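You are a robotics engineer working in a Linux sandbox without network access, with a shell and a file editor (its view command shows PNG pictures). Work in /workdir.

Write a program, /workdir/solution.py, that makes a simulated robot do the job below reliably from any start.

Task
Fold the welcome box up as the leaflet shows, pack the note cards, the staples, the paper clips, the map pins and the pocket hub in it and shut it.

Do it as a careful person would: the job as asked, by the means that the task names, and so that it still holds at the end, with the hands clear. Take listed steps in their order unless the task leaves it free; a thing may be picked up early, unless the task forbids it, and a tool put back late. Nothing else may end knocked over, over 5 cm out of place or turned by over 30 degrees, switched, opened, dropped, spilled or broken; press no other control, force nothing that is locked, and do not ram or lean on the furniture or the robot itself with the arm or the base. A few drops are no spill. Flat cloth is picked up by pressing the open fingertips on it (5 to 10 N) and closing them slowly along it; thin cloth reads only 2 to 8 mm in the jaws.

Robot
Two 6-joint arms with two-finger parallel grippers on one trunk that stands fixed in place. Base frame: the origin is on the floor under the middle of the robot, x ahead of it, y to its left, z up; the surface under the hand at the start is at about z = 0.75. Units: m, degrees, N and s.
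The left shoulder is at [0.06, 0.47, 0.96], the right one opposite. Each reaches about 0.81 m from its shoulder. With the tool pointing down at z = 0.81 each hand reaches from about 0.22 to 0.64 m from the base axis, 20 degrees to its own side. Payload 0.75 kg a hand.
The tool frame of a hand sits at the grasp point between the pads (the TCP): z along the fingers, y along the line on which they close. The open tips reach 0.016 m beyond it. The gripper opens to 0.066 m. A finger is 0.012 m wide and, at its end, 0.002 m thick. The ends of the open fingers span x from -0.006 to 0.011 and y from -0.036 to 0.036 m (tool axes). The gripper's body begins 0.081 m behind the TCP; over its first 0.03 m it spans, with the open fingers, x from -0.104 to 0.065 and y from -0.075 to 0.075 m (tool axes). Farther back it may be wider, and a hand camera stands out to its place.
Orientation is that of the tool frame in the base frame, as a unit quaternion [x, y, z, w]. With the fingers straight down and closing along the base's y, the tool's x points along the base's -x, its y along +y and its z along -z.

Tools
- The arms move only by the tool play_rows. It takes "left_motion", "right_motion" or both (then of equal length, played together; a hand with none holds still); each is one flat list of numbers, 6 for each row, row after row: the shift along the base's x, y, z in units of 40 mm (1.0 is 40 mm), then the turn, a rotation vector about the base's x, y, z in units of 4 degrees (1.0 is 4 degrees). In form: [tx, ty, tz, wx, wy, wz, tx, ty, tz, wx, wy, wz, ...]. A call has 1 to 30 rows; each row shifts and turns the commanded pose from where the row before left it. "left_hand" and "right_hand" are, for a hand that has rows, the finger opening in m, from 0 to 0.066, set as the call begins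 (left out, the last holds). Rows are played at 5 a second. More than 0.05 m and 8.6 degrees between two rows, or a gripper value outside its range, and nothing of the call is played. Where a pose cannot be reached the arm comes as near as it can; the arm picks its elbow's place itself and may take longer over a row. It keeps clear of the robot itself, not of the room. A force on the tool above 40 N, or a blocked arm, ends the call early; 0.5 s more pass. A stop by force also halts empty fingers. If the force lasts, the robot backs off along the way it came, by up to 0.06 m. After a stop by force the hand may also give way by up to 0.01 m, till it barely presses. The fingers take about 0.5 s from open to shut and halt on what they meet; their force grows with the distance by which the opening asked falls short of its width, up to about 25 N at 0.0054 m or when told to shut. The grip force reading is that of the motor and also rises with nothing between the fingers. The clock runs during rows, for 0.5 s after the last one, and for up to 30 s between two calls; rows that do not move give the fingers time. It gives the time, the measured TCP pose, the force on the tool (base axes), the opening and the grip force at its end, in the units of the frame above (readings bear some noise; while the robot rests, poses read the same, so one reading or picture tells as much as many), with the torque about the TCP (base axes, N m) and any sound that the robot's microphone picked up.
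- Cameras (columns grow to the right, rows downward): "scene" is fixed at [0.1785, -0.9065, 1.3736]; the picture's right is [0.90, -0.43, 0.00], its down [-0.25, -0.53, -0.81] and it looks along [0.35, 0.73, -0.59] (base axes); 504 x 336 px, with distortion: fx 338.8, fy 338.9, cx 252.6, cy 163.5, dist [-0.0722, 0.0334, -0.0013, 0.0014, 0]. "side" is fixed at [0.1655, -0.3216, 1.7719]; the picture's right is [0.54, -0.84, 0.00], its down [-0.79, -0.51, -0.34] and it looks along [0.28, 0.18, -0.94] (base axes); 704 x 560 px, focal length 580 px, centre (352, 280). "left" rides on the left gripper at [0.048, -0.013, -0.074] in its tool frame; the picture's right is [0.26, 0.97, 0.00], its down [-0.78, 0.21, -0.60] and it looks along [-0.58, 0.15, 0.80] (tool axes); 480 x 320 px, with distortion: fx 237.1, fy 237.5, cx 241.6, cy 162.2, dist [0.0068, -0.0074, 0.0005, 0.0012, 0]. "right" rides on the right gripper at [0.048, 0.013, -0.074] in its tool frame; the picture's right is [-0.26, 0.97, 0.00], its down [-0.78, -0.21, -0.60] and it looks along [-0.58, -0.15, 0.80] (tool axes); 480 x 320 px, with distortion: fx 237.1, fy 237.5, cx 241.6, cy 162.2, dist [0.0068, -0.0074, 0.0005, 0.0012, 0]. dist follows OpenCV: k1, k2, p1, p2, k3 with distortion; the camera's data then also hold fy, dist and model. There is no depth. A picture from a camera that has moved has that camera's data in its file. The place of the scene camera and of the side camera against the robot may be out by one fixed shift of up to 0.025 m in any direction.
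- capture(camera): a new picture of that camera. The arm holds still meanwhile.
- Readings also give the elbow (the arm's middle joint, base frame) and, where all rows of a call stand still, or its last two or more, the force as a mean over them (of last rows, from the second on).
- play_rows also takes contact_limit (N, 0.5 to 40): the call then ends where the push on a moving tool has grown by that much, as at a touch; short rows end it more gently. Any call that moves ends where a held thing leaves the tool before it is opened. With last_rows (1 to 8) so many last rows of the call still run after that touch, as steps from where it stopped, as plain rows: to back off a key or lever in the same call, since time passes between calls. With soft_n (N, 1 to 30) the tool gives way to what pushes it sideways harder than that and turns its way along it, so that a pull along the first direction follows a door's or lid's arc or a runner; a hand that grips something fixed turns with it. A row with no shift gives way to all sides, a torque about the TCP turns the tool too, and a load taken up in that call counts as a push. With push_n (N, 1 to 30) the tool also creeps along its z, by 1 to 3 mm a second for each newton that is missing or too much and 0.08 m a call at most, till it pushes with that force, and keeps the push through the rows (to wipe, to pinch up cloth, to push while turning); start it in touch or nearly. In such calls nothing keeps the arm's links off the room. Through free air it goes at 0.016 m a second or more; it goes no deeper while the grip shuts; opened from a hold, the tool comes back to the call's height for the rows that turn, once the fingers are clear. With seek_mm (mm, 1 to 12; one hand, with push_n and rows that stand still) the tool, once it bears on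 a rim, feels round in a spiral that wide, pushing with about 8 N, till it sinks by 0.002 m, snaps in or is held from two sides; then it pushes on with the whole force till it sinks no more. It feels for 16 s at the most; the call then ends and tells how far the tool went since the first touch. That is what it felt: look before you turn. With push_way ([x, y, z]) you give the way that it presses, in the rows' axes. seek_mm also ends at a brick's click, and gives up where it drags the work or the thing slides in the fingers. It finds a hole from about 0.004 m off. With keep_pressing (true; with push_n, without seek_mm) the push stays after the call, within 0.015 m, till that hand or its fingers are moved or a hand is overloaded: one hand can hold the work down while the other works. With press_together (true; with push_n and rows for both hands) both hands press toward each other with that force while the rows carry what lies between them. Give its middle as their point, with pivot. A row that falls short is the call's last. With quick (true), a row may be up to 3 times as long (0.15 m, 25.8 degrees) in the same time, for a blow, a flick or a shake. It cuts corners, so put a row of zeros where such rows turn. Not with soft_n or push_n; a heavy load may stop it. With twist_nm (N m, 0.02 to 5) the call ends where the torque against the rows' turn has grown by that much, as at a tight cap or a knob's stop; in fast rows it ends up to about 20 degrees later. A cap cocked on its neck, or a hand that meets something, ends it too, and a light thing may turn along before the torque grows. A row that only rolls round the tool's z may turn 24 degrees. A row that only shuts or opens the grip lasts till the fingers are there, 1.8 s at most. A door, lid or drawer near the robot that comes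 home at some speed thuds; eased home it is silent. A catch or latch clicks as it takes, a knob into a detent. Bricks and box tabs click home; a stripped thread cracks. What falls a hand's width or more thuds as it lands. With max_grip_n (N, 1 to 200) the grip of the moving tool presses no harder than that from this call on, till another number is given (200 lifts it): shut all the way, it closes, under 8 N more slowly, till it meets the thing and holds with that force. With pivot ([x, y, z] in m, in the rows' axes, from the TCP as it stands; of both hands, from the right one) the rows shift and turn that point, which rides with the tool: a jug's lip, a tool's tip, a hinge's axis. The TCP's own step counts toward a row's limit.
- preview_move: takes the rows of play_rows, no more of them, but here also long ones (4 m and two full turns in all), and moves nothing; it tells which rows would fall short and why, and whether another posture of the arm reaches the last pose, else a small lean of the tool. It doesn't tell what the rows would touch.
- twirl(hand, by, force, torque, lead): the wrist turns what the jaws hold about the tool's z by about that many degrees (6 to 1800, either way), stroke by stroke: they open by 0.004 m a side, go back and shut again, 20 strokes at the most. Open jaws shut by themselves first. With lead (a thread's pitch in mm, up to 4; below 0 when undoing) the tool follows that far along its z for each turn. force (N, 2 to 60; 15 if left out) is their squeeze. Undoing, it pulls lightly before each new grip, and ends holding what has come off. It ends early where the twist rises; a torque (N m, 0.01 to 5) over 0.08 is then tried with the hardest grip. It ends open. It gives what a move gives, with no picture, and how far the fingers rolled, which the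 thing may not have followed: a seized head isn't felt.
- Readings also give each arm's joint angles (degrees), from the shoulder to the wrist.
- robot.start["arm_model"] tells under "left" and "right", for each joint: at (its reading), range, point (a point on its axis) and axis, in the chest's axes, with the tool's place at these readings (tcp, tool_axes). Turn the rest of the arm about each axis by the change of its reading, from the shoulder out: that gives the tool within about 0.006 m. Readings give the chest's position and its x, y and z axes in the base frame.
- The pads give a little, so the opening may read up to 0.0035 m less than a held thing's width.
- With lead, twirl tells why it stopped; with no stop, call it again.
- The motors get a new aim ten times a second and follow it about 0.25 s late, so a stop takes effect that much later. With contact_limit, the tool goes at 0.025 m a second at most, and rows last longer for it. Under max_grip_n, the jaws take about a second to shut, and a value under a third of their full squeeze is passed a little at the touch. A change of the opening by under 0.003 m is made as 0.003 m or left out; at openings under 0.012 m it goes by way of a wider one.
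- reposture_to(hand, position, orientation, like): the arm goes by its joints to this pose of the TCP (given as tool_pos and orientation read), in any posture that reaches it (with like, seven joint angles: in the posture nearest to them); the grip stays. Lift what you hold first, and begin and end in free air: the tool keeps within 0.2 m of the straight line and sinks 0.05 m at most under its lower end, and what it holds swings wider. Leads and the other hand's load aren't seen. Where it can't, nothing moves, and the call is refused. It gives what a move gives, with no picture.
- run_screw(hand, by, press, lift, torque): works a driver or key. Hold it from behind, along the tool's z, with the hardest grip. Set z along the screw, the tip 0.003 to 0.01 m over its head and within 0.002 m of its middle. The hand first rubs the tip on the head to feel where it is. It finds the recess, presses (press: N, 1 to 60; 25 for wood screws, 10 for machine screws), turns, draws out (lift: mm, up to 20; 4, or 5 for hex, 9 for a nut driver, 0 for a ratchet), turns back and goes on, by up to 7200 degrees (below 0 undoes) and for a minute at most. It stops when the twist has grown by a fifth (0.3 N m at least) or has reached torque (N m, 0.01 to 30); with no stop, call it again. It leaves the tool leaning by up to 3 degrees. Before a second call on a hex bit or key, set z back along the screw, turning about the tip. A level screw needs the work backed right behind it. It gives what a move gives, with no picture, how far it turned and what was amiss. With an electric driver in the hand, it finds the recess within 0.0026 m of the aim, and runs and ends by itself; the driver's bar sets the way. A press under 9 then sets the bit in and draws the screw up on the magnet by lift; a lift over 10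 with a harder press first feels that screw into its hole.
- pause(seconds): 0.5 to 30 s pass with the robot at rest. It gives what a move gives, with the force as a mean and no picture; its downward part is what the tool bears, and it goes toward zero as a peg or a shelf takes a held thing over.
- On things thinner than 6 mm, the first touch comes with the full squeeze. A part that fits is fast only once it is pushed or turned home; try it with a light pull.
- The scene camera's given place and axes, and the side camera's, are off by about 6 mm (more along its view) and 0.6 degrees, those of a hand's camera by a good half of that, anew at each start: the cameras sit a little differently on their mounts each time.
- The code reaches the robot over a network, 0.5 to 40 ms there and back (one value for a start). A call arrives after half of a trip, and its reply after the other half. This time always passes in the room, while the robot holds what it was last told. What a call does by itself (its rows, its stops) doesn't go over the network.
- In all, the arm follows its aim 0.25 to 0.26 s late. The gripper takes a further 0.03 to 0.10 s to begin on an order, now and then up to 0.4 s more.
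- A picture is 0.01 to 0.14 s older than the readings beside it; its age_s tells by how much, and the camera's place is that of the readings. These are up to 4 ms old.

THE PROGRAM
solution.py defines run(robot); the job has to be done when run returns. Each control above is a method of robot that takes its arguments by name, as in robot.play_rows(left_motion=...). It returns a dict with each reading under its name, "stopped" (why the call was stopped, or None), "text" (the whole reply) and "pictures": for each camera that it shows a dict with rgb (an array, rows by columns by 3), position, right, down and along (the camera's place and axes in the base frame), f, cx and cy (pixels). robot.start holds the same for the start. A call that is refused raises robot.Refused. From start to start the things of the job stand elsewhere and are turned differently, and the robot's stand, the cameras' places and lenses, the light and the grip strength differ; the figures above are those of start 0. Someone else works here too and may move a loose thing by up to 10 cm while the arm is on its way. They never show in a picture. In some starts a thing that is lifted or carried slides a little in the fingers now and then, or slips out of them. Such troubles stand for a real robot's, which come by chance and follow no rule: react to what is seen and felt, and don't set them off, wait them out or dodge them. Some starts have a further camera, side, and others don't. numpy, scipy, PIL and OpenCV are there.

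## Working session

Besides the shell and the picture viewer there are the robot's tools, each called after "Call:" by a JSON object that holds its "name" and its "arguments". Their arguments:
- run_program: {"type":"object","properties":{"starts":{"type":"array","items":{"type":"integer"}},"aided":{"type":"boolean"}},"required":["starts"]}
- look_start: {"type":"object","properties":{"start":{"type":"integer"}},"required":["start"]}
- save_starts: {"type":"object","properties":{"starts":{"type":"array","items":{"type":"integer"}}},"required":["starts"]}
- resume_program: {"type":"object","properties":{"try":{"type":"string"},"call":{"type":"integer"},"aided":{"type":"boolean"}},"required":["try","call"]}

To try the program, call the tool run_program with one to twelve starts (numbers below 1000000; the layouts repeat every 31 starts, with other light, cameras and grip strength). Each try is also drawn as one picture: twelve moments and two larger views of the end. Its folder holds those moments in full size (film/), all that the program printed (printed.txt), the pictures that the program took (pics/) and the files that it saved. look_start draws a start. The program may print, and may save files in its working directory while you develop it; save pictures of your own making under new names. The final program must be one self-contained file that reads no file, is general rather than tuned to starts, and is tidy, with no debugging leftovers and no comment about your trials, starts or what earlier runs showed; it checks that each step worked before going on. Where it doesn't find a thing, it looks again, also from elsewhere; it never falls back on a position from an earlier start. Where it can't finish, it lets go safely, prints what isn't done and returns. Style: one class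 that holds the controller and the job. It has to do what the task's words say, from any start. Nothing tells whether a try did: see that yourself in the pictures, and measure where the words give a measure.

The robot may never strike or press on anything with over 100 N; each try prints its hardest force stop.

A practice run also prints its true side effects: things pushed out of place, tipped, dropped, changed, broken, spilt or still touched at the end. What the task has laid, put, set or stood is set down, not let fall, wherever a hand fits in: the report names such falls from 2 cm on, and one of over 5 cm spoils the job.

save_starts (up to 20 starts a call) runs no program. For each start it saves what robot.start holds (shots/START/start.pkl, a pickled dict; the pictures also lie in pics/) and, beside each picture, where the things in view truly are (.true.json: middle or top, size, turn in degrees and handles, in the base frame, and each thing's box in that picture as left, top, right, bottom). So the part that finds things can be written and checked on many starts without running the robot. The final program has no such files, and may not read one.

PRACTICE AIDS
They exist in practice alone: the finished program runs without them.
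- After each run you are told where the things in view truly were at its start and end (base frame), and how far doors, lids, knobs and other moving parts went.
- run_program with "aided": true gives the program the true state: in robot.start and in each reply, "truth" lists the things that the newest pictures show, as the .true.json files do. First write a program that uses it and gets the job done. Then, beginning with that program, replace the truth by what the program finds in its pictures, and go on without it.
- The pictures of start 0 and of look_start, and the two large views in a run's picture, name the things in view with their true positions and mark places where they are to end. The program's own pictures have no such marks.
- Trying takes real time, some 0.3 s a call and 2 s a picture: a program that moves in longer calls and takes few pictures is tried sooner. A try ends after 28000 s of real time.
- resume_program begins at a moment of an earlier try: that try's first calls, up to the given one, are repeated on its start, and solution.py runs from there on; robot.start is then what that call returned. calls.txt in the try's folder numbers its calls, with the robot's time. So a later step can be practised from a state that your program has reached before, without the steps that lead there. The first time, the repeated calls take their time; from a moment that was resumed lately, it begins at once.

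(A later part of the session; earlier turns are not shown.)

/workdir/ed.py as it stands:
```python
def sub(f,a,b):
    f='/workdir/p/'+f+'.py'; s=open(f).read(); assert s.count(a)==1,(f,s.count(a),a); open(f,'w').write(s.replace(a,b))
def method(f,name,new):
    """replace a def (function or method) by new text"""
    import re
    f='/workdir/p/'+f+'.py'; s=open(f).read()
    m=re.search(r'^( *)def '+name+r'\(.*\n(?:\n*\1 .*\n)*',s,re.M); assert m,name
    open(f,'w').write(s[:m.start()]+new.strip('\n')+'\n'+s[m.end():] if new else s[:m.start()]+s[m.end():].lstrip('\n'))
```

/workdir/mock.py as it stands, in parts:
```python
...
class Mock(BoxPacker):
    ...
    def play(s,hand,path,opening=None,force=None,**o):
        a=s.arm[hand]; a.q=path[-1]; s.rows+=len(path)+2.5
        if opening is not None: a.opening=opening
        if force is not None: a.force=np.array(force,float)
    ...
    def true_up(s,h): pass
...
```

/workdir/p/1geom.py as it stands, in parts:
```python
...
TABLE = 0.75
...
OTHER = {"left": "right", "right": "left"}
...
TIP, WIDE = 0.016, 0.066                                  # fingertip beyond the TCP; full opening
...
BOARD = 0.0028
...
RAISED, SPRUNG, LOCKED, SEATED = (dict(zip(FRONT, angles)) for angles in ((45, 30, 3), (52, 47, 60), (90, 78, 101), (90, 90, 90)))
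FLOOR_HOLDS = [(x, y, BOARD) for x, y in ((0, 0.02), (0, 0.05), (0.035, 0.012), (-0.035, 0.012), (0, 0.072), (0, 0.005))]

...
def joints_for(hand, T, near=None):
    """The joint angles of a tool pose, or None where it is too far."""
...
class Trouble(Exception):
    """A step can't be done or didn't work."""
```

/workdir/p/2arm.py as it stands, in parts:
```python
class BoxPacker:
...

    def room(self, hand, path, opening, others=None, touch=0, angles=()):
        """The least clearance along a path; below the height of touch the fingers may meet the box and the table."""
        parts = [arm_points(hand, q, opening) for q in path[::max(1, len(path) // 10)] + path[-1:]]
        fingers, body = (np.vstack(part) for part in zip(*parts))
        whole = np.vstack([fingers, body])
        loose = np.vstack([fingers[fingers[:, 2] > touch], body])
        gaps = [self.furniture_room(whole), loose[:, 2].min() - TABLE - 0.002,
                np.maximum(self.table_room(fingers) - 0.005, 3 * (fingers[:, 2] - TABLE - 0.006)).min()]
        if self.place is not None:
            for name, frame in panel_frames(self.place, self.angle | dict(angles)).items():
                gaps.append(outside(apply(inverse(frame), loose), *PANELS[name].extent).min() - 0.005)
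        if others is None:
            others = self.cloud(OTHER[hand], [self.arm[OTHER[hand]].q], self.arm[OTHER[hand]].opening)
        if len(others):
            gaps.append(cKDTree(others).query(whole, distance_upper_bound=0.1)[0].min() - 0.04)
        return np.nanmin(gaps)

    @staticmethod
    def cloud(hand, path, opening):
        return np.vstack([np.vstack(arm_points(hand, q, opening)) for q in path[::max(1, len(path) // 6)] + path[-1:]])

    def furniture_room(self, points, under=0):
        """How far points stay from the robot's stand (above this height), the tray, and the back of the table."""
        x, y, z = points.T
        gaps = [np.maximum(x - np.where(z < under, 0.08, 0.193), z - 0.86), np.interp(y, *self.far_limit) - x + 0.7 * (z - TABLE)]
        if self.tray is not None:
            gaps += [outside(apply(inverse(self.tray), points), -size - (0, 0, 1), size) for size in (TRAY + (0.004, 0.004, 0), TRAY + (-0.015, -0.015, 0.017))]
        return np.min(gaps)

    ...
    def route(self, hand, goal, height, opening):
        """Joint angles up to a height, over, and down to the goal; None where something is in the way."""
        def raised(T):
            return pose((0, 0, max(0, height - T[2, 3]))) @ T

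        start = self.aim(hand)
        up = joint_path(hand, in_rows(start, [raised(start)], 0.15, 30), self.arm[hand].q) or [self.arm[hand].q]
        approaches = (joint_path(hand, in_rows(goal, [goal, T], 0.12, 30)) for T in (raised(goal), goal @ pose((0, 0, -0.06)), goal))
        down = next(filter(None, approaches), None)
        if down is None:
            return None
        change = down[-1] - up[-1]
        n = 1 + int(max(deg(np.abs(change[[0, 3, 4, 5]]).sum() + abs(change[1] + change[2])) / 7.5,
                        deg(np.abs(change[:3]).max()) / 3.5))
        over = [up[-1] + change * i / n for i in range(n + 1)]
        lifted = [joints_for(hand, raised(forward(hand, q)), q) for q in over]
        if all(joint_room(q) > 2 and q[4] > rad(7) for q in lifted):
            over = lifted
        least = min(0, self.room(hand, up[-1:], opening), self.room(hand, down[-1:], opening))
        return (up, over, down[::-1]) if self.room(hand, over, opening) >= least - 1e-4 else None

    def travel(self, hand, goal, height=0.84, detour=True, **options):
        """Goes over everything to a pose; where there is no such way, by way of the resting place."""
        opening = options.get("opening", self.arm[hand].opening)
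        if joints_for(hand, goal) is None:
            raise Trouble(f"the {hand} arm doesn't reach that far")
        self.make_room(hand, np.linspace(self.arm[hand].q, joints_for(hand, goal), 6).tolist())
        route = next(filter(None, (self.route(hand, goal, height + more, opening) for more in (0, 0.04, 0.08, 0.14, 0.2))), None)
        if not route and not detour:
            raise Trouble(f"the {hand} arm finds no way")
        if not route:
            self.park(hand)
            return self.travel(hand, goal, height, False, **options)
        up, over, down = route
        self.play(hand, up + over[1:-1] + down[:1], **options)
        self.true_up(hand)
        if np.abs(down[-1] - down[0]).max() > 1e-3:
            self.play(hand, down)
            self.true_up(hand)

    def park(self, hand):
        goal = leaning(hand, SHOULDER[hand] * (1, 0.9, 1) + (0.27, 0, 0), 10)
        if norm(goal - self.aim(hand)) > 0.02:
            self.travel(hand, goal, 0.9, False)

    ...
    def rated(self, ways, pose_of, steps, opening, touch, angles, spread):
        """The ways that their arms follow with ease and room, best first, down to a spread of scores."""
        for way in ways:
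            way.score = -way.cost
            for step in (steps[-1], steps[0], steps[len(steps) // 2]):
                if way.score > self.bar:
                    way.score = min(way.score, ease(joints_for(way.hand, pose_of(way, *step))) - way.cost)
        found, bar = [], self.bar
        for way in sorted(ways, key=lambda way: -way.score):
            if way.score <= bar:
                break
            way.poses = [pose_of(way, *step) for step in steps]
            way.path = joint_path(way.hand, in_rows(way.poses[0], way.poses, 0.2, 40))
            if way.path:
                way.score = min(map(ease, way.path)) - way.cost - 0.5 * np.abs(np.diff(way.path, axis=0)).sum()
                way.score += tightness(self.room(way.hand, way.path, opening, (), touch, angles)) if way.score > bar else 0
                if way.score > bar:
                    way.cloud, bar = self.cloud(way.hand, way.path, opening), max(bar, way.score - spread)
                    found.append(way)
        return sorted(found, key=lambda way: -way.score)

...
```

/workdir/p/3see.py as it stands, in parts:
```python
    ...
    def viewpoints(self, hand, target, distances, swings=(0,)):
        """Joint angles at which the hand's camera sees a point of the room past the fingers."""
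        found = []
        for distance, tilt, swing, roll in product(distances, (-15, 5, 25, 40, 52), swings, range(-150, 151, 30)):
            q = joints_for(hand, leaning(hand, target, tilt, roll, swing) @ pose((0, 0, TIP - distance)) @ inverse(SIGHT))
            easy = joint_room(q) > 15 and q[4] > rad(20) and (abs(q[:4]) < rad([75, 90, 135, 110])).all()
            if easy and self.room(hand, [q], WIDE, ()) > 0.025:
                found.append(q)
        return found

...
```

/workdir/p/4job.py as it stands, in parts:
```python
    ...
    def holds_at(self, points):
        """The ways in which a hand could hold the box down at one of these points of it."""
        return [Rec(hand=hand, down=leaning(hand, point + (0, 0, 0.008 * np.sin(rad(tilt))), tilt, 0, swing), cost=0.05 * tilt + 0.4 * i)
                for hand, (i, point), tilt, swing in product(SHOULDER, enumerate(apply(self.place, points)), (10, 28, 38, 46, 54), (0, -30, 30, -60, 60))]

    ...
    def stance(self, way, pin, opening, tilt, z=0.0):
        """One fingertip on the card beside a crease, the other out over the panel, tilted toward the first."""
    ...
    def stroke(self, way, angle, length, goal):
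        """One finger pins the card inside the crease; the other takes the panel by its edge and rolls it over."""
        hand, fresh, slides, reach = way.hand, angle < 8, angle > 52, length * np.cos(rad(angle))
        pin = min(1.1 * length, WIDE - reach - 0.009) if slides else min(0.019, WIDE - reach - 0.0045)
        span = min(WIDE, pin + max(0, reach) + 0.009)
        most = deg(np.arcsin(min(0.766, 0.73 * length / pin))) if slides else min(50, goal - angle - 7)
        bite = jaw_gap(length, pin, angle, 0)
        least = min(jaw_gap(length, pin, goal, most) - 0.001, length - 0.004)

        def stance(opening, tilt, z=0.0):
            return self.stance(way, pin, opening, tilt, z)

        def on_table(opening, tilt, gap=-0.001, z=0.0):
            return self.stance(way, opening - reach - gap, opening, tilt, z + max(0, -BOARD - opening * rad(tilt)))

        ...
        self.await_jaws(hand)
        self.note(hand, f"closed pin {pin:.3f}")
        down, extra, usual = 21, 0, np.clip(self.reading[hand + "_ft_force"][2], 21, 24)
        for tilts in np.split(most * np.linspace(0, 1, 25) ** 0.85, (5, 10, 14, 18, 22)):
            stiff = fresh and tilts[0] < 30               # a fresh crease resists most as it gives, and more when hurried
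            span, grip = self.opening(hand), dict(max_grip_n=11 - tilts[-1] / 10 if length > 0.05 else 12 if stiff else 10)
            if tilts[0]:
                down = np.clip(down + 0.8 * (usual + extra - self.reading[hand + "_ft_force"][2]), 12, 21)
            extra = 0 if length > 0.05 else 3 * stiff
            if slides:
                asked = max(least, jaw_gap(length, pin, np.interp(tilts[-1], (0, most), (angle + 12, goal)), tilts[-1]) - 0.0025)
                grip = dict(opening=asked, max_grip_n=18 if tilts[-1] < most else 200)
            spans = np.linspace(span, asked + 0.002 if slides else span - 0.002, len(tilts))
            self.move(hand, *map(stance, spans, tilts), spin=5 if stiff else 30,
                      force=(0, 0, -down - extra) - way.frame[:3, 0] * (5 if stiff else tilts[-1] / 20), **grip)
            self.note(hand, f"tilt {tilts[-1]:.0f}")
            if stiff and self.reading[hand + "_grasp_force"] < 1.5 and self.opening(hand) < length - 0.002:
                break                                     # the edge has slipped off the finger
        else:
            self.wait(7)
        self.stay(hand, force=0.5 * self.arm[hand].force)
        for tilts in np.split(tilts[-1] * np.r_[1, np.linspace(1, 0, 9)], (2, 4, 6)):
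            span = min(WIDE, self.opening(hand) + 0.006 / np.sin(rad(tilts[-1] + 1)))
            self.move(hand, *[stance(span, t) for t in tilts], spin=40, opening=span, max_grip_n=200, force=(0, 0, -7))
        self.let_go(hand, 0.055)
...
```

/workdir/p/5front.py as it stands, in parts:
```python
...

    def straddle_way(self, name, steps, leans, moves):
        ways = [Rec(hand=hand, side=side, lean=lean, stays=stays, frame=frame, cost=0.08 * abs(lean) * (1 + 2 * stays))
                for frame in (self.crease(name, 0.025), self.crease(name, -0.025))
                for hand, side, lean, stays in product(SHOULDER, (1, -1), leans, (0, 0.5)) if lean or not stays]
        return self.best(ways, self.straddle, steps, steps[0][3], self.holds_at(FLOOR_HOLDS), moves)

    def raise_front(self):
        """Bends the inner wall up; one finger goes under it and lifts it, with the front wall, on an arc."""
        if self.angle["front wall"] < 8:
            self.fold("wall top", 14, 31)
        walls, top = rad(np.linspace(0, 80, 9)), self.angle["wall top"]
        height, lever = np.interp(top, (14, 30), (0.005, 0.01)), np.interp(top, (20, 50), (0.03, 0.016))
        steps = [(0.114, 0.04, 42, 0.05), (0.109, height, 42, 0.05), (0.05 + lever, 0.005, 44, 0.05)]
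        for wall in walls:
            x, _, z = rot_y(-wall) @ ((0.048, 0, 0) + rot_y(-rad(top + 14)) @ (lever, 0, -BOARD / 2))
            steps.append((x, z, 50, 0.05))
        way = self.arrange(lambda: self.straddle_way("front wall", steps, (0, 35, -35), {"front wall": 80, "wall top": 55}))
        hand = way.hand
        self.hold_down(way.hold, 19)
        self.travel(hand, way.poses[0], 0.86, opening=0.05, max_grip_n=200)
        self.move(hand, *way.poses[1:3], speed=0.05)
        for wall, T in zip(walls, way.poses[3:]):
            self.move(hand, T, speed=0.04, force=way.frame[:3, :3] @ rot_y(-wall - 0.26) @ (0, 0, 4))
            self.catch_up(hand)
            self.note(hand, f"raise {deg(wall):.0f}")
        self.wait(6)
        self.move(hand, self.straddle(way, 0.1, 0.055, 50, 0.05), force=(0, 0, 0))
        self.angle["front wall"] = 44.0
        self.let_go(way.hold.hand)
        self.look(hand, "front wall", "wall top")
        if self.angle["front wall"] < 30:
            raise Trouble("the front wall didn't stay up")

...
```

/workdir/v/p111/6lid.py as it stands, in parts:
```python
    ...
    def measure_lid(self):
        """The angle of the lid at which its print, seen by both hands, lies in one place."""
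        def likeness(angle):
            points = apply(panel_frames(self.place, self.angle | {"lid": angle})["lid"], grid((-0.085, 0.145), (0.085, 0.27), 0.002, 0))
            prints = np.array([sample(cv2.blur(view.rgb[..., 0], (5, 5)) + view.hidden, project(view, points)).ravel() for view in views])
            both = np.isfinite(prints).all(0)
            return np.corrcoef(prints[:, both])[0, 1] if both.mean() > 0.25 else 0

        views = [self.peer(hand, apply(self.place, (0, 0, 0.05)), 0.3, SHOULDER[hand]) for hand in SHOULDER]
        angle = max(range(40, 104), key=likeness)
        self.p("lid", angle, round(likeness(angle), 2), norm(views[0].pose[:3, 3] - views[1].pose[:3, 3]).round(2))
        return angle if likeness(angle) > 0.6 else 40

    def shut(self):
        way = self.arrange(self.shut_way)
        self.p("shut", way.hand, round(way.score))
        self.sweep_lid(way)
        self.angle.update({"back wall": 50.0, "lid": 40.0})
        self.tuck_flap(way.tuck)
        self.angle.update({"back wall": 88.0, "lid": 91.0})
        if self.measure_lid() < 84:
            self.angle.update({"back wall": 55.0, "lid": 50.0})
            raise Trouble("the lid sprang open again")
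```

```bash
cd /workdir && python3 - <<'EOF'
from ed import *
sub('6lid','return angle if likeness(angle) > 0.6 else 40','return angle if likeness(angle) > 0.8 else 40')
sub('6lid','if self.measure_lid() < 84:','if not 84 <= self.measure_lid() <= 99:')
# holds
sub('5front','def straddle_way(self, name, steps, leans, moves):','def straddle_way(self, name, steps, leans, moves, holds=FLOOR_HOLDS):')
sub('5front','self.holds_at(FLOOR_HOLDS), moves)','self.holds_at(holds), moves)')
sub('5front','{"front wall": 80, "wall top": 55}))','{"front wall": 80, "wall top": 55}, MIDDLE_HOLDS))')
sub('1geom','FLOOR_HOLDS = [(x, y, BOARD) for x, y in ((0, 0.02), (0, 0.05), (0.035, 0.012), (-0.035, 0.012), (0, 0.072), (0, 0.005))]',
 'MIDDLE_HOLDS = [(0, 0.015, BOARD), (0.035, 0.012, BOARD), (-0.035, 0.012, BOARD), (0, 0, BOARD)]\nFLOOR_HOLDS = [(0, 0.02, BOARD), (0, 0.05, BOARD), *MIDDLE_HOLDS[1:], (0, 0.072, BOARD)]')
# base
sub('2arm','''        gaps = [np.maximum(x - np.where(z < under, 0.08, 0.193), z - 0.86), np.interp(y, *self.far_limit) - x + 0.7 * (z - TABLE)]
''','''        gaps = [np.maximum(x - np.where(z < under, 0.08, 0.193), z - 0.86),
                np.maximum(np.hypot(x - 0.06, abs(y) - 0.47) - 0.11, abs(z - 0.97) - 0.12),
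                np.interp(y, *self.far_limit) - x + 0.7 * (z - TABLE)]
''')
sub('2arm',"from the robot's stand (above this height), the tray,","from the robot's stand (above this height) and shoulders, the tray,")
# other hand
sub('2arm','def room(self, hand, path, opening, others=None, touch=0, angles=()):','def room(self, hand, path, opening, touch=0, angles=()):')
sub('2arm','''        if others is None:
            others = self.cloud(OTHER[hand], [self.arm[OTHER[hand]].q], self.arm[OTHER[hand]].opening)
        if len(others):
            gaps.append(cKDTree(others).query(whole, distance_upper_bound=0.1)[0].min() - 0.04)
        return np.nanmin(gaps)
''','''        return np.nanmin(gaps)

    def apart(self, hand, path, opening):
        """How near a path comes to the other arm."""
        other = self.arm[OTHER[hand]]
        return cKDTree(self.cloud(OTHER[hand], [other.q], other.opening)).query(self.cloud(hand, path, opening))[0].min()
''')
sub('2arm','''        return (up, over, down[::-1]) if self.room(hand, over, opening) >= least - 1e-4 else None
''','''        near = min(0.04, self.apart(hand, [up[0], down[0]], opening)) - 0.012
        if self.room(hand, over, opening) >= least - 1e-4 and all(self.apart(hand, part, opening) > near for part in (up, over, over[1:], down)):
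            return up, over, down[::-1]
''')
sub('2arm','opening, (), touch, angles))','opening, touch, angles))')
sub('3see','self.room(hand, [q], WIDE, ())','self.room(hand, [q], WIDE)')
method('2arm','make_room','''
    def make_room(self, hand, path, gap=0.05):
        """Parks the other arm if it is idle and near this path."""
        other = self.arm[OTHER[hand]]
        if self.apart(hand, path[1:], WIDE) < gap and not other.force.any() and not other.busy:
            self.arm[hand].busy = True
            try:
                self.park(OTHER[hand])
            finally:
                self.arm[hand].busy = False
''')
method('2arm','travel','''
    def travel(self, hand, goal, height=0.84, detour=True, **options):
        """Goes over everything to a pose; where there is no such way, the other arm and then this one are parked first."""
        opening, q = options.get("opening", self.arm[hand].opening), joints_for(hand, goal)
        if q is None:
            raise Trouble(f"the {hand} arm doesn't reach that far")
        for gap in (0.05, 0.2):
            self.make_room(hand, np.linspace(self.arm[hand].q, q, 6).tolist(), gap)
            if route := next(filter(None, (self.route(hand, goal, height + more, opening) for more in (0, 0.04, 0.08, 0.14, 0.2))), None):
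                break
        else:
            if not detour:
                raise Trouble(f"the {hand} arm finds no way")
            self.park(hand)
            return self.travel(hand, goal, height, False, **options)
        up, over, down = route
        self.play(hand, up + over[1:-1] + down[:1], **options)
        self.true_up(hand)
        if np.abs(down[-1] - down[0]).max() > 1e-3:
            self.play(hand, down)
            self.true_up(hand)
''')
# stroke
sub('4job','0.73 * length / pin','0.69 * length / pin')
sub('4job','return self.stance(way, pin, opening, tilt, z)','return self.stance(way, pin + 0.002 * fresh, opening, tilt, z)')
sub('4job','def on_table(opening, tilt, gap=-0.001, z=0.0):','def on_table(opening, tilt, gap=-0.003, z=0.0):')
sub('4job','extra = 0 if length > 0.05 else 3 * stiff','extra = -6 * (tilts[0] > 30) if slides else 3 * (stiff and length < 0.05)')
sub('4job','if stiff and self.reading[hand + "_grasp_force"] < 1.5','if fresh and self.reading[hand + "_grasp_force"] < 1.5')
EOF
cat p/7pack.py; cat m1.py mm; (OMP_NUM_THREADS=1 timeout 1500 python3 m1.py > v/mock.txt 2>&1 &)
```

```text
    # ------------------------------------------------------------------ the goods

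    def in_box(self, T):
        return outside(apply(inverse(self.place), T[:3, 3]), (-0.1, -0.075, -1), (0.1, 0.08, 1)) < 0

    def resting(self, T):
        """The level pose under this one, on the box's floor, the tray or the table."""
        on_tray = outside(apply(inverse(self.tray), T[:3, 3])[:2], -TRAY[:2], TRAY[:2]) < 0
        return pose((*T[:2, 3], TABLE + (BOARD if self.in_box(T) else 0.004 * on_tray)), rot_z(heading(T)))

    def spot(self, view, name, near, reach):
        """Where one of the goods shows in a picture, or None."""
        found = find_good(view, GOODS[name], self.resting(near), reach)
        self.score = found.score
        if found.score > (0.42 if self.in_box(found.pose) else 0.55 if GOODS[name].colour else 0.61):
            self.goods[name] = self.resting(found.pose)
            return self.goods[name]

    def seek(self, name):
        """Looks for one of the goods where it was, on the tray, in the box and between them."""
        ends = [self.tray @ pose((0, y, 0)) for y in (0.08, -0.08)]
        for distance, reach in ((0.28, 0.13), (0.38, 0.22)):
            for near in (self.goods.get(name, self.tray), *ends, self.place, blend(self.tray, self.place, 0.5)):
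                with suppress(Trouble):
                    view = self.peer(nearer_hand(self.tray), near[:3, 3], distance, near[:3, 3])
                    if [self.spot(view, other, near, reach) for other in (name, *GOODS.keys() - self.goods.keys() - {name})][0] is not None:
                        return
        raise Trouble(f"the {name} can't be found")

    def grips(self, name, turns, most):
        """The grips on one of the goods, in its own frame, that a hand reaches with ease."""
        grips = []
        for hand, turn, tilt, lean in product(SHOULDER, turns, (0, 10, -10, 18, -18, 30, -30, 42, -42), (0, 10, -10)):
            grip = tip_at(pose(R=rot_z(rad(turn))), (-0.00022 * tilt, 0, 0.004 + 0.00008 * abs(tilt) + 0.0002 * abs(lean)),
                          rot_x(rad(lean)) @ rot_y(rad(tilt)) @ DOWN, (0.0025, 0, TIP))
            strain = -ease(joints_for(hand, self.goods[name] @ grip))
            if abs(tilt) <= most and strain < 15:
                grips.append(Rec(hand=hand, grip=grip, cost=0.6 * strain + 0.03 * abs(tilt) + 0.4 * abs(lean)))
        return grips

    def carry_way(self, name, grips, goals):
        """To take one of the goods by one of these grips to one of these goals, given with their costs."""
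        least = min((grip.cost for grip in grips), default=0)
        ways = [Rec(hand=grip.hand, grip=grip.grip, goal=goal, cost=grip.cost - least + cost) for grip, (cost, goal) in product(grips, goals)]
        return self.best(ways, lambda way, s, z: pose((0, 0, z)) @ blend(self.goods[name], way.goal, s) @ way.grip,
                         [(0, 0.035), (0.25, 0.064), (0.6, 0.064), (1, 0.064), (1, 0.026), (1, 0 if self.in_box(goals[0][1]) else 0.026)], 0.022, touch=TABLE + 0.03)

    def carry(self, name, way):
        hand, width = way.hand, np.abs(way.grip[:2, 1]) @ GOODS[name].size[:2]
        was = self.goods.pop(name)
        self.travel(hand, was @ way.grip @ pose((0, 0, -0.07)), opening=WIDE, max_grip_n=200)
        now = self.spot(self.snap(hand), name, was, 0.007)
        if now is None or norm(now[:3, 3] - was[:3, 3]) > 0.015 or norm(now - was) > 0.3:
            raise Trouble(f"the {name} moved")
        self.move(hand, pose((0, 0, 0.024)) @ now @ way.grip, opening=width + 0.018)
        self.true_up(hand)
        self.move(hand, now @ way.grip, speed=0.04)
        self.set_down.discard(name)
        self.stay(hand, 3, opening=0, max_grip_n=9)
        self.await_jaws(hand)
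        self.note(hand, "gripped")
        for path in (way.poses[:1], way.poses[1:5], [pose((0, 0, -0.001)) @ way.goal @ way.grip]):
            if abs(self.opening(hand) - width) > 0.006:
                raise Trouble(f"the {name} slipped")
            self.move(hand, *path, speed=0.1 if len(path) > 1 else 0.04)
            self.note(hand, "carried")
            if len(path) > 1:
                self.true_up(hand)
        self.stay(hand, 2, opening=width + 0.005)
        self.goods[name] = way.goal
        self.set_down.add(name)
        self.move(hand, way.poses[3], speed=0.06)

    def is_packed(self, name):
        """Tells whether one of the goods was set down in the box, clear of where the lid's wings and flap go."""
        corners = np.array(list(product((-0.5, 0.5), (-0.5, 0.5), [0]))) * GOODS[name].size
        corners = apply(inverse(self.place) @ self.goods[name], corners)
        return name in self.set_down and outside(corners, (-0.089, -0.067, -1), (0.089, 0.08, 1)).max() < 0

    def bring_nearer(self, name):
        """Sets one of the goods down on a free spot of the tray where the hands get at it better."""
        goals = []
        for x, y, turn in product((-0.035, 0.035), np.linspace(-0.1, 0.1, 7), rad(range(0, 360, 30))):
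            T = self.resting(self.tray @ pose((x, y, 0), rot_z(turn)))
            if all(norm(T[:3, 3] - there[:3, 3]) > 0.065 for other, there in self.goods.items() if other != name):
                goals.append((40 * norm(T[:2, 3] - (0.3, 0)) + 12 * abs((T[:3, 3] - SHOULDER[nearer_hand(T)]) @ T[:3, 1]), T))
        way = self.carry_way(name, self.grips(name, range(0, 360, 90 if GOODS[name].size[0] < 0.06 else 180), 42), goals)
        if not way:
            raise Trouble(f"the {name} can't be reached")
        self.carry(name, way)

    def packing_way(self, name):
        x, y = GOODS[name].berth
        grips = self.grips(name, (0, 180), 18 if y < 0 else 42)
        if not grips:
            raise Trouble(f"the {name} can't be gripped")
        return self.arrange(lambda: self.carry_way(name, grips, [(0, self.place @ pose((x, y, BOARD), rot_z(turn))) for turn in rad([90, -90])]))

    def pack(self, name):
        """Puts one of the goods in its place in the box."""
        self.seek(name)
        if self.is_packed(name):
            return
        try:
            way = self.packing_way(name)
        except Trouble:
            self.bring_nearer(name)
            way = self.packing_way(name)
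        self.p("carry", way.hand, round(way.score), deg(way.grip[:2, 2]).round())
        self.carry(name, way)
        if self.spot(self.look(way.hand), name, way.goal, 0.02) is None or not self.is_packed(name):
            raise Trouble(f"the {name} didn't come to lie in the box")
from mock import *
import copy
Mock.survey=lambda s:None
Mock.measure_lid=lambda s:[s.peer(h,apply(s.place,(0,0,0.05)),0.3,SHOULDER[h]) for h in SHOULDER] and 90
def p(s,*a):
    if a[0]=='TROUBLE': s.out.append('/'.join(f.name for f in traceback.extract_tb(a[1].__traceback__)[1:])); save(s,'F'); raise a[1]
    if a[0]=='NOT DONE': s.out.append('FAIL '+str(a[1])[:25])
def save(s,k): pickle.dump({a:v for a,v in s.__dict__.items() if a not in('robot','reading') and not callable(v)},open(f'v/st{s.out[0].split(":")[0]}{k}.pkl','wb'))
def load(n,k):
    m=Mock(n); m.__dict__.update(pickle.load(open(f'v/st{n}{k}.pkl','rb'))); m.out=m.out[:1]; return m
def mark(s,w): k=w.split()[2][:3].upper(); s.out.append('|'+k[0]); save(s,k)
Mock.p=p; Mock.mark=mark
if __name__=='__main__': main(lambda d:d.work())
#!/usr/bin/env python3
import re
for l in open('/workdir/v/mock.txt'):
    if l[0]!='N': print(l.strip() if 'FAIL' in l else ' '.join([l.split(':')[0],f"sh{l.count('>')}",*[f"{seg[0]}>{w}" for seg in l.split('|')[1:] for w in re.findall(r' ([lr]\d\d)',seg) if int(w[1:])>12],l.split()[-1]]),end=' ; ' if 'FAIL' not in l else '\n')
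```

```bash
cd /workdir; cat v/mock.txt | tail -40; ./mm 2>&1 | tail -40; wc -l p/*.py
```

```text
   317 p/1geom.py
   243 p/1see.py
   290 p/2arm.py
   204 p/3see.py
   251 p/4job.py
   100 p/5front.py
   157 p/6lid.py
   113 p/7pack.py
    55 p/8run.py
    97 p/dev.py
     9 p/x.py
  1836 total
```

```bash
cd /workdir; cat mk; cat v/xfull.py; cat p/dev.py
```

```text
#!/bin/sh
cd /workdir; cat p/[0-9]*.py p/dev.py p/x.py > solution.py; python3 -m py_compile solution.py
STATE=None
def job(d): d.work(); d.cap('scene'); d.last={}; d.p('END',d.tr(),'clicks',d.clicks)


import sys, pickle, copy, time, traceback
np.set_printoptions(precision=4,suppress=True,linewidth=200)
KNOWN=('taken','stopped','text','t','truth','pictures','chest position','chest axes','arm_model')
def short(k): return ''.join(w[0] for w in k.split())
class Dev(BoxPacker):
    def __init__(s,robot,state=None):
        super().__init__(robot); s.log=[]; s.calls=[]; s.truth={}; s.n=0; s.out=[]; s.states={}; s.last={}; s.gauge=np.eye(4)
        if state:
            s.__dict__.update(pickle.load(open(f'/workdir/runs/{state[0]}/states.pkl','rb'))[state[1]])
            if state[0]<'076': s.fresh=set(s.truth); s.gauge=s.place@inverse(s.truebox())
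        s.verbose=False; s.rescue=False; s.take(robot.start)
    def p(s,*a):
        if a[0] in('TROUBLE','NOT DONE'): a=(s.n,a[0],str(a[1]).split(':')[0],'/'.join(f.name for f in traceback.extract_tb(a[1].__traceback__)[1:] if f.name[0]!='<'))
        s.out.append(' '.join(str(x) for x in a)); open('live.txt','a').write(s.out[-1]+'\n')
    def mark(s,name=None):
        s.states[s.n]=copy.deepcopy({k:v for k,v in s.__dict__.items() if k not in('robot','reading','log','out','states','light','calls') and not callable(v)})
        if name: s.p('MARK',name,s.n,'t',s.reading['t'])
    def call(s,control,**a):
        s.n+=1; r=s.take(super().call(control,**a))
        st=[f for f in traceback.extract_stack() if f.name not in('<module>','call','play','move','stay','wait','persist','<lambda>','work','job','run')]
        s.calls.append(dict(n=s.n,control=control,where=[(f.name,f.lineno) for f in st[-3:]],stop=r.get('stopped'),t=s.reading['t'],**{h:dict(F=s.reading[h+'_ft_force'],M=s.reading[h+'_moment'],op=s.opening(h),g=s.reading[h+'_grasp_force'],q=s.joints(h),aim=A.q,ff=A.force,lag=A.lag,cmd=A.command,read=s.read_joints(h)) for h,A in s.arm.items()}))
        if control=='capture':
            c=a['camera']; s.log.append(dict(cam=c,tag=str(s.n),pic=r['pictures'][c],r={k:v for k,v in s.reading.items() if k not in('pictures','truth','text')},truth=dict(s.truth),fresh=s.fresh))
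        return r
    def take(s,r):
        s.fresh=set()
        for t in r.get('truth') or []:
            k=t['name'].replace('welcome box ',''); s.truth[k]=t; s.fresh.add(k)
        if r.get('stopped'): s.p(s.n,'gave' if 'left the tool' in r['stopped'] else 'STOP '+r['stopped'][11:].split('(the read')[0].replace('the force on the tool passed its limit at',''))
        for k in r:
            if k not in KNOWN and not k.startswith(('left_','right_','stopped in')) and 'allow a turn' not in k and k!='stops so far': s.p(s.n,'NOTE',k[:60],':',str(r[k])[:90])
        return r
    def cap(s,c): s.call('capture',camera=c)
    def truebox(s):
        tr=s.truth; a=[(0,0)];b=[tr['welcome box']['centre'][:2]]
        for k,p in PANELS.items():
            if p.parent=='floor' and k in s.fresh: a.append(p.crease[:2,3]);b.append(tr[k]['pivot'][:2])
        a=np.array(a)@[1,1j];b=np.array(b)@[1,1j]
        yaw=np.angle(((b-b.mean())*np.conj(a-a.mean())).sum()+0.01*np.exp(1j*rad(tr['welcome box']['yaw']))); c=b.mean()-a.mean()*np.exp(1j*yaw)
        return s.gauge@pose([c.real,c.imag,0.75],rot_z(yaw))
    def perr(s,A,B=None):
        B=s.truebox() if B is None else B
        return ' '.join(f'{v:.1f}' for v in (*(A[:2,3]-B[:2,3])*1000,deg(wrap(2*(heading(A)-heading(B))))/2))
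    def shown(s,k,t):
        new=abs(s.last.get(k,0)-t['now'])>1.2
        if new: s.last[k]=t['now']
        return new
    def tr(s):
        if 'welcome box' not in s.fresh: return ''
        b=s.truth['welcome box']
        return ' '.join(map(str,['@',*b['centre'][:2],round(b['yaw'])%360,f"tilt{b['tilt']}" if b['tilt'] else '',*[short(k)+'='+str(round(t['now'])) for k,t in s.truth.items() if 'now' in t and k in s.fresh and s.shown(k,t)]]))
    def note(s,h,tag=''):
        if not s.verbose: return
        if isinstance(s.verbose,str): s.cap(OTHER[h] if s.verbose=='other' else s.verbose)
        B=s.place[:3,:3]; s.mark()
        s.p(f'{s.n:3d}',tag,'e',*(B.T@(s.tool(h)[:3,3]-s.aim(h)[:3,3])*1000).round().astype(int),'F',*(B.T@s.reading[h+'_ft_force']).round().astype(int),'op',round(s.opening(h)*1000,1),round(s.reading[h+'_grasp_force']),s.tr())
    def track(s,view,expected,names,reach,earlier=None):
        s.log[-1]['track']=dict(pose=view.pose,mask=np.packbits(np.isnan(view.shade)),names=names,reach=reach,place=s.place,angle=dict(expected),second=bool(earlier))
        f=super().track(view,expected,names,reach,earlier)
        if "welcome box" in s.fresh and expected!=s.angle and abs(expected["front wall"]-s.truth["front wall"]["now"])>20: s.p(s.n,"alt",round(f.hits),round(f.share,2)); return f
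        if 'welcome box' in s.fresh:
            bad={k:round(f.angles[k]-s.truth[k]['now']) for k in PANELS if k in s.fresh and abs(f.angles[k]-s.truth[k]['now'])>2.5 and ('ear' not in k or k in names or s.angle[k])}
            s.p(s.n,'look' if earlier or not names or not face_on(view,f.angles,names[0]) else 'face',view.hand[0],'' if f.sure else 'UNSURE',f'{f.hits:.0f} {f.share:.2f} err',s.perr(f.place),*[f'{short(k)}{v:+d}' for k,v in bad.items()],s.tr())
            if s.rescue and f.sure and (any(abs(v)>8 for v in bad.values()) or norm(f.place[:2,3]-s.truebox()[:2,3])>0.008):
                s.p('RESCUE'); f.place=s.truebox(); f.angles.update({k:s.truth[k]['now'] for k in bad}); s.angle.update({k:s.truth[k]['now'] for k in bad})
        else: s.p(s.n,'look',view.hand[0],f.sure,f'{f.hits:.0f} {f.share:.2f}',*[f'{short(k)}={f.angles[k]:.0f}' for k in names])
        return f
    def spot(s,view,name,near,reach):
        f=super().spot(view,name,near,reach); s.log[-1].setdefault('spots',[]).append((name,near,reach,view.pose))
        if name==s.now: s.p(s.n,'spot',short(name),f'{s.score:.2f}',name in s.fresh and f is not None and s.perr(f,s.item(name)),s.inbox(name))
        return f
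    def item(s,k): return s.gauge@pose(s.truth[k]['centre'],rot_z(rad(s.truth[k]['yaw'])))
    def inbox(s,k):
        T=inverse(s.truebox())@s.item(k)
        return f"in {(T[:3,3]*1000).round()} {deg(heading(T))%180:.0f} t{s.truth[k]['tilt']}" if k in s.fresh and norm(T[:2,3])<.13 else ''
    def pack(s,name):
        s.now=name; s.mark(); super().pack(name)
    def look(s,*a,**k):
        v=super().look(*a,**k); s.mark(); return v
    def shift_box(s,goal):
        s.p('shift to',goal[:2,3].round(3),round(deg(heading(goal)))%360); super().shift_box(goal)
    def survey(s):
        super().survey(); cv2.imwrite('light.png',np.uint8(np.clip(np.nan_to_num(s.light[2]),0,1.2)*200)[::-1,::-1])
        for h,a in s.arm.items(): s.p(h,deg(a.offset).round(1),(a.eye[:3,3]*1000).round(1))
        if s.truth:
            s.fresh=set(s.truth); t=s.truth.get('goods tray')
            s.p('box err',s.perr(s.place),s.tr(),'tray err',t and s.perr(s.tray,pose(t['centre'],rot_z(rad(t['yaw'])))),'edge',s.near_limit[1][[0,-1]].round(3))
            s.gauge=s.place@inverse(s.truebox())
        s.mark('surveyed')
def run(robot):
    t0=time.time(); d=Dev(robot,STATE)
    try: job(d)
    except Exception: d.p('EXC',repr(sys.exc_info()[1]),*[f'{f.name}:{f.lineno}' for f in traceback.extract_tb(sys.exc_info()[2])[1:]])
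    d.p('real',round(time.time()-t0),'cpu',round(time.process_time()),'sim',d.reading['t'],'calls',d.n)
    pickle.dump(d.log,open('log.pkl','wb')); pickle.dump(d.calls,open('calls.pkl','wb')); pickle.dump(d.states,open('states.pkl','wb')); open('out.txt','w').write('\n'.join(d.out)+'\n')
```

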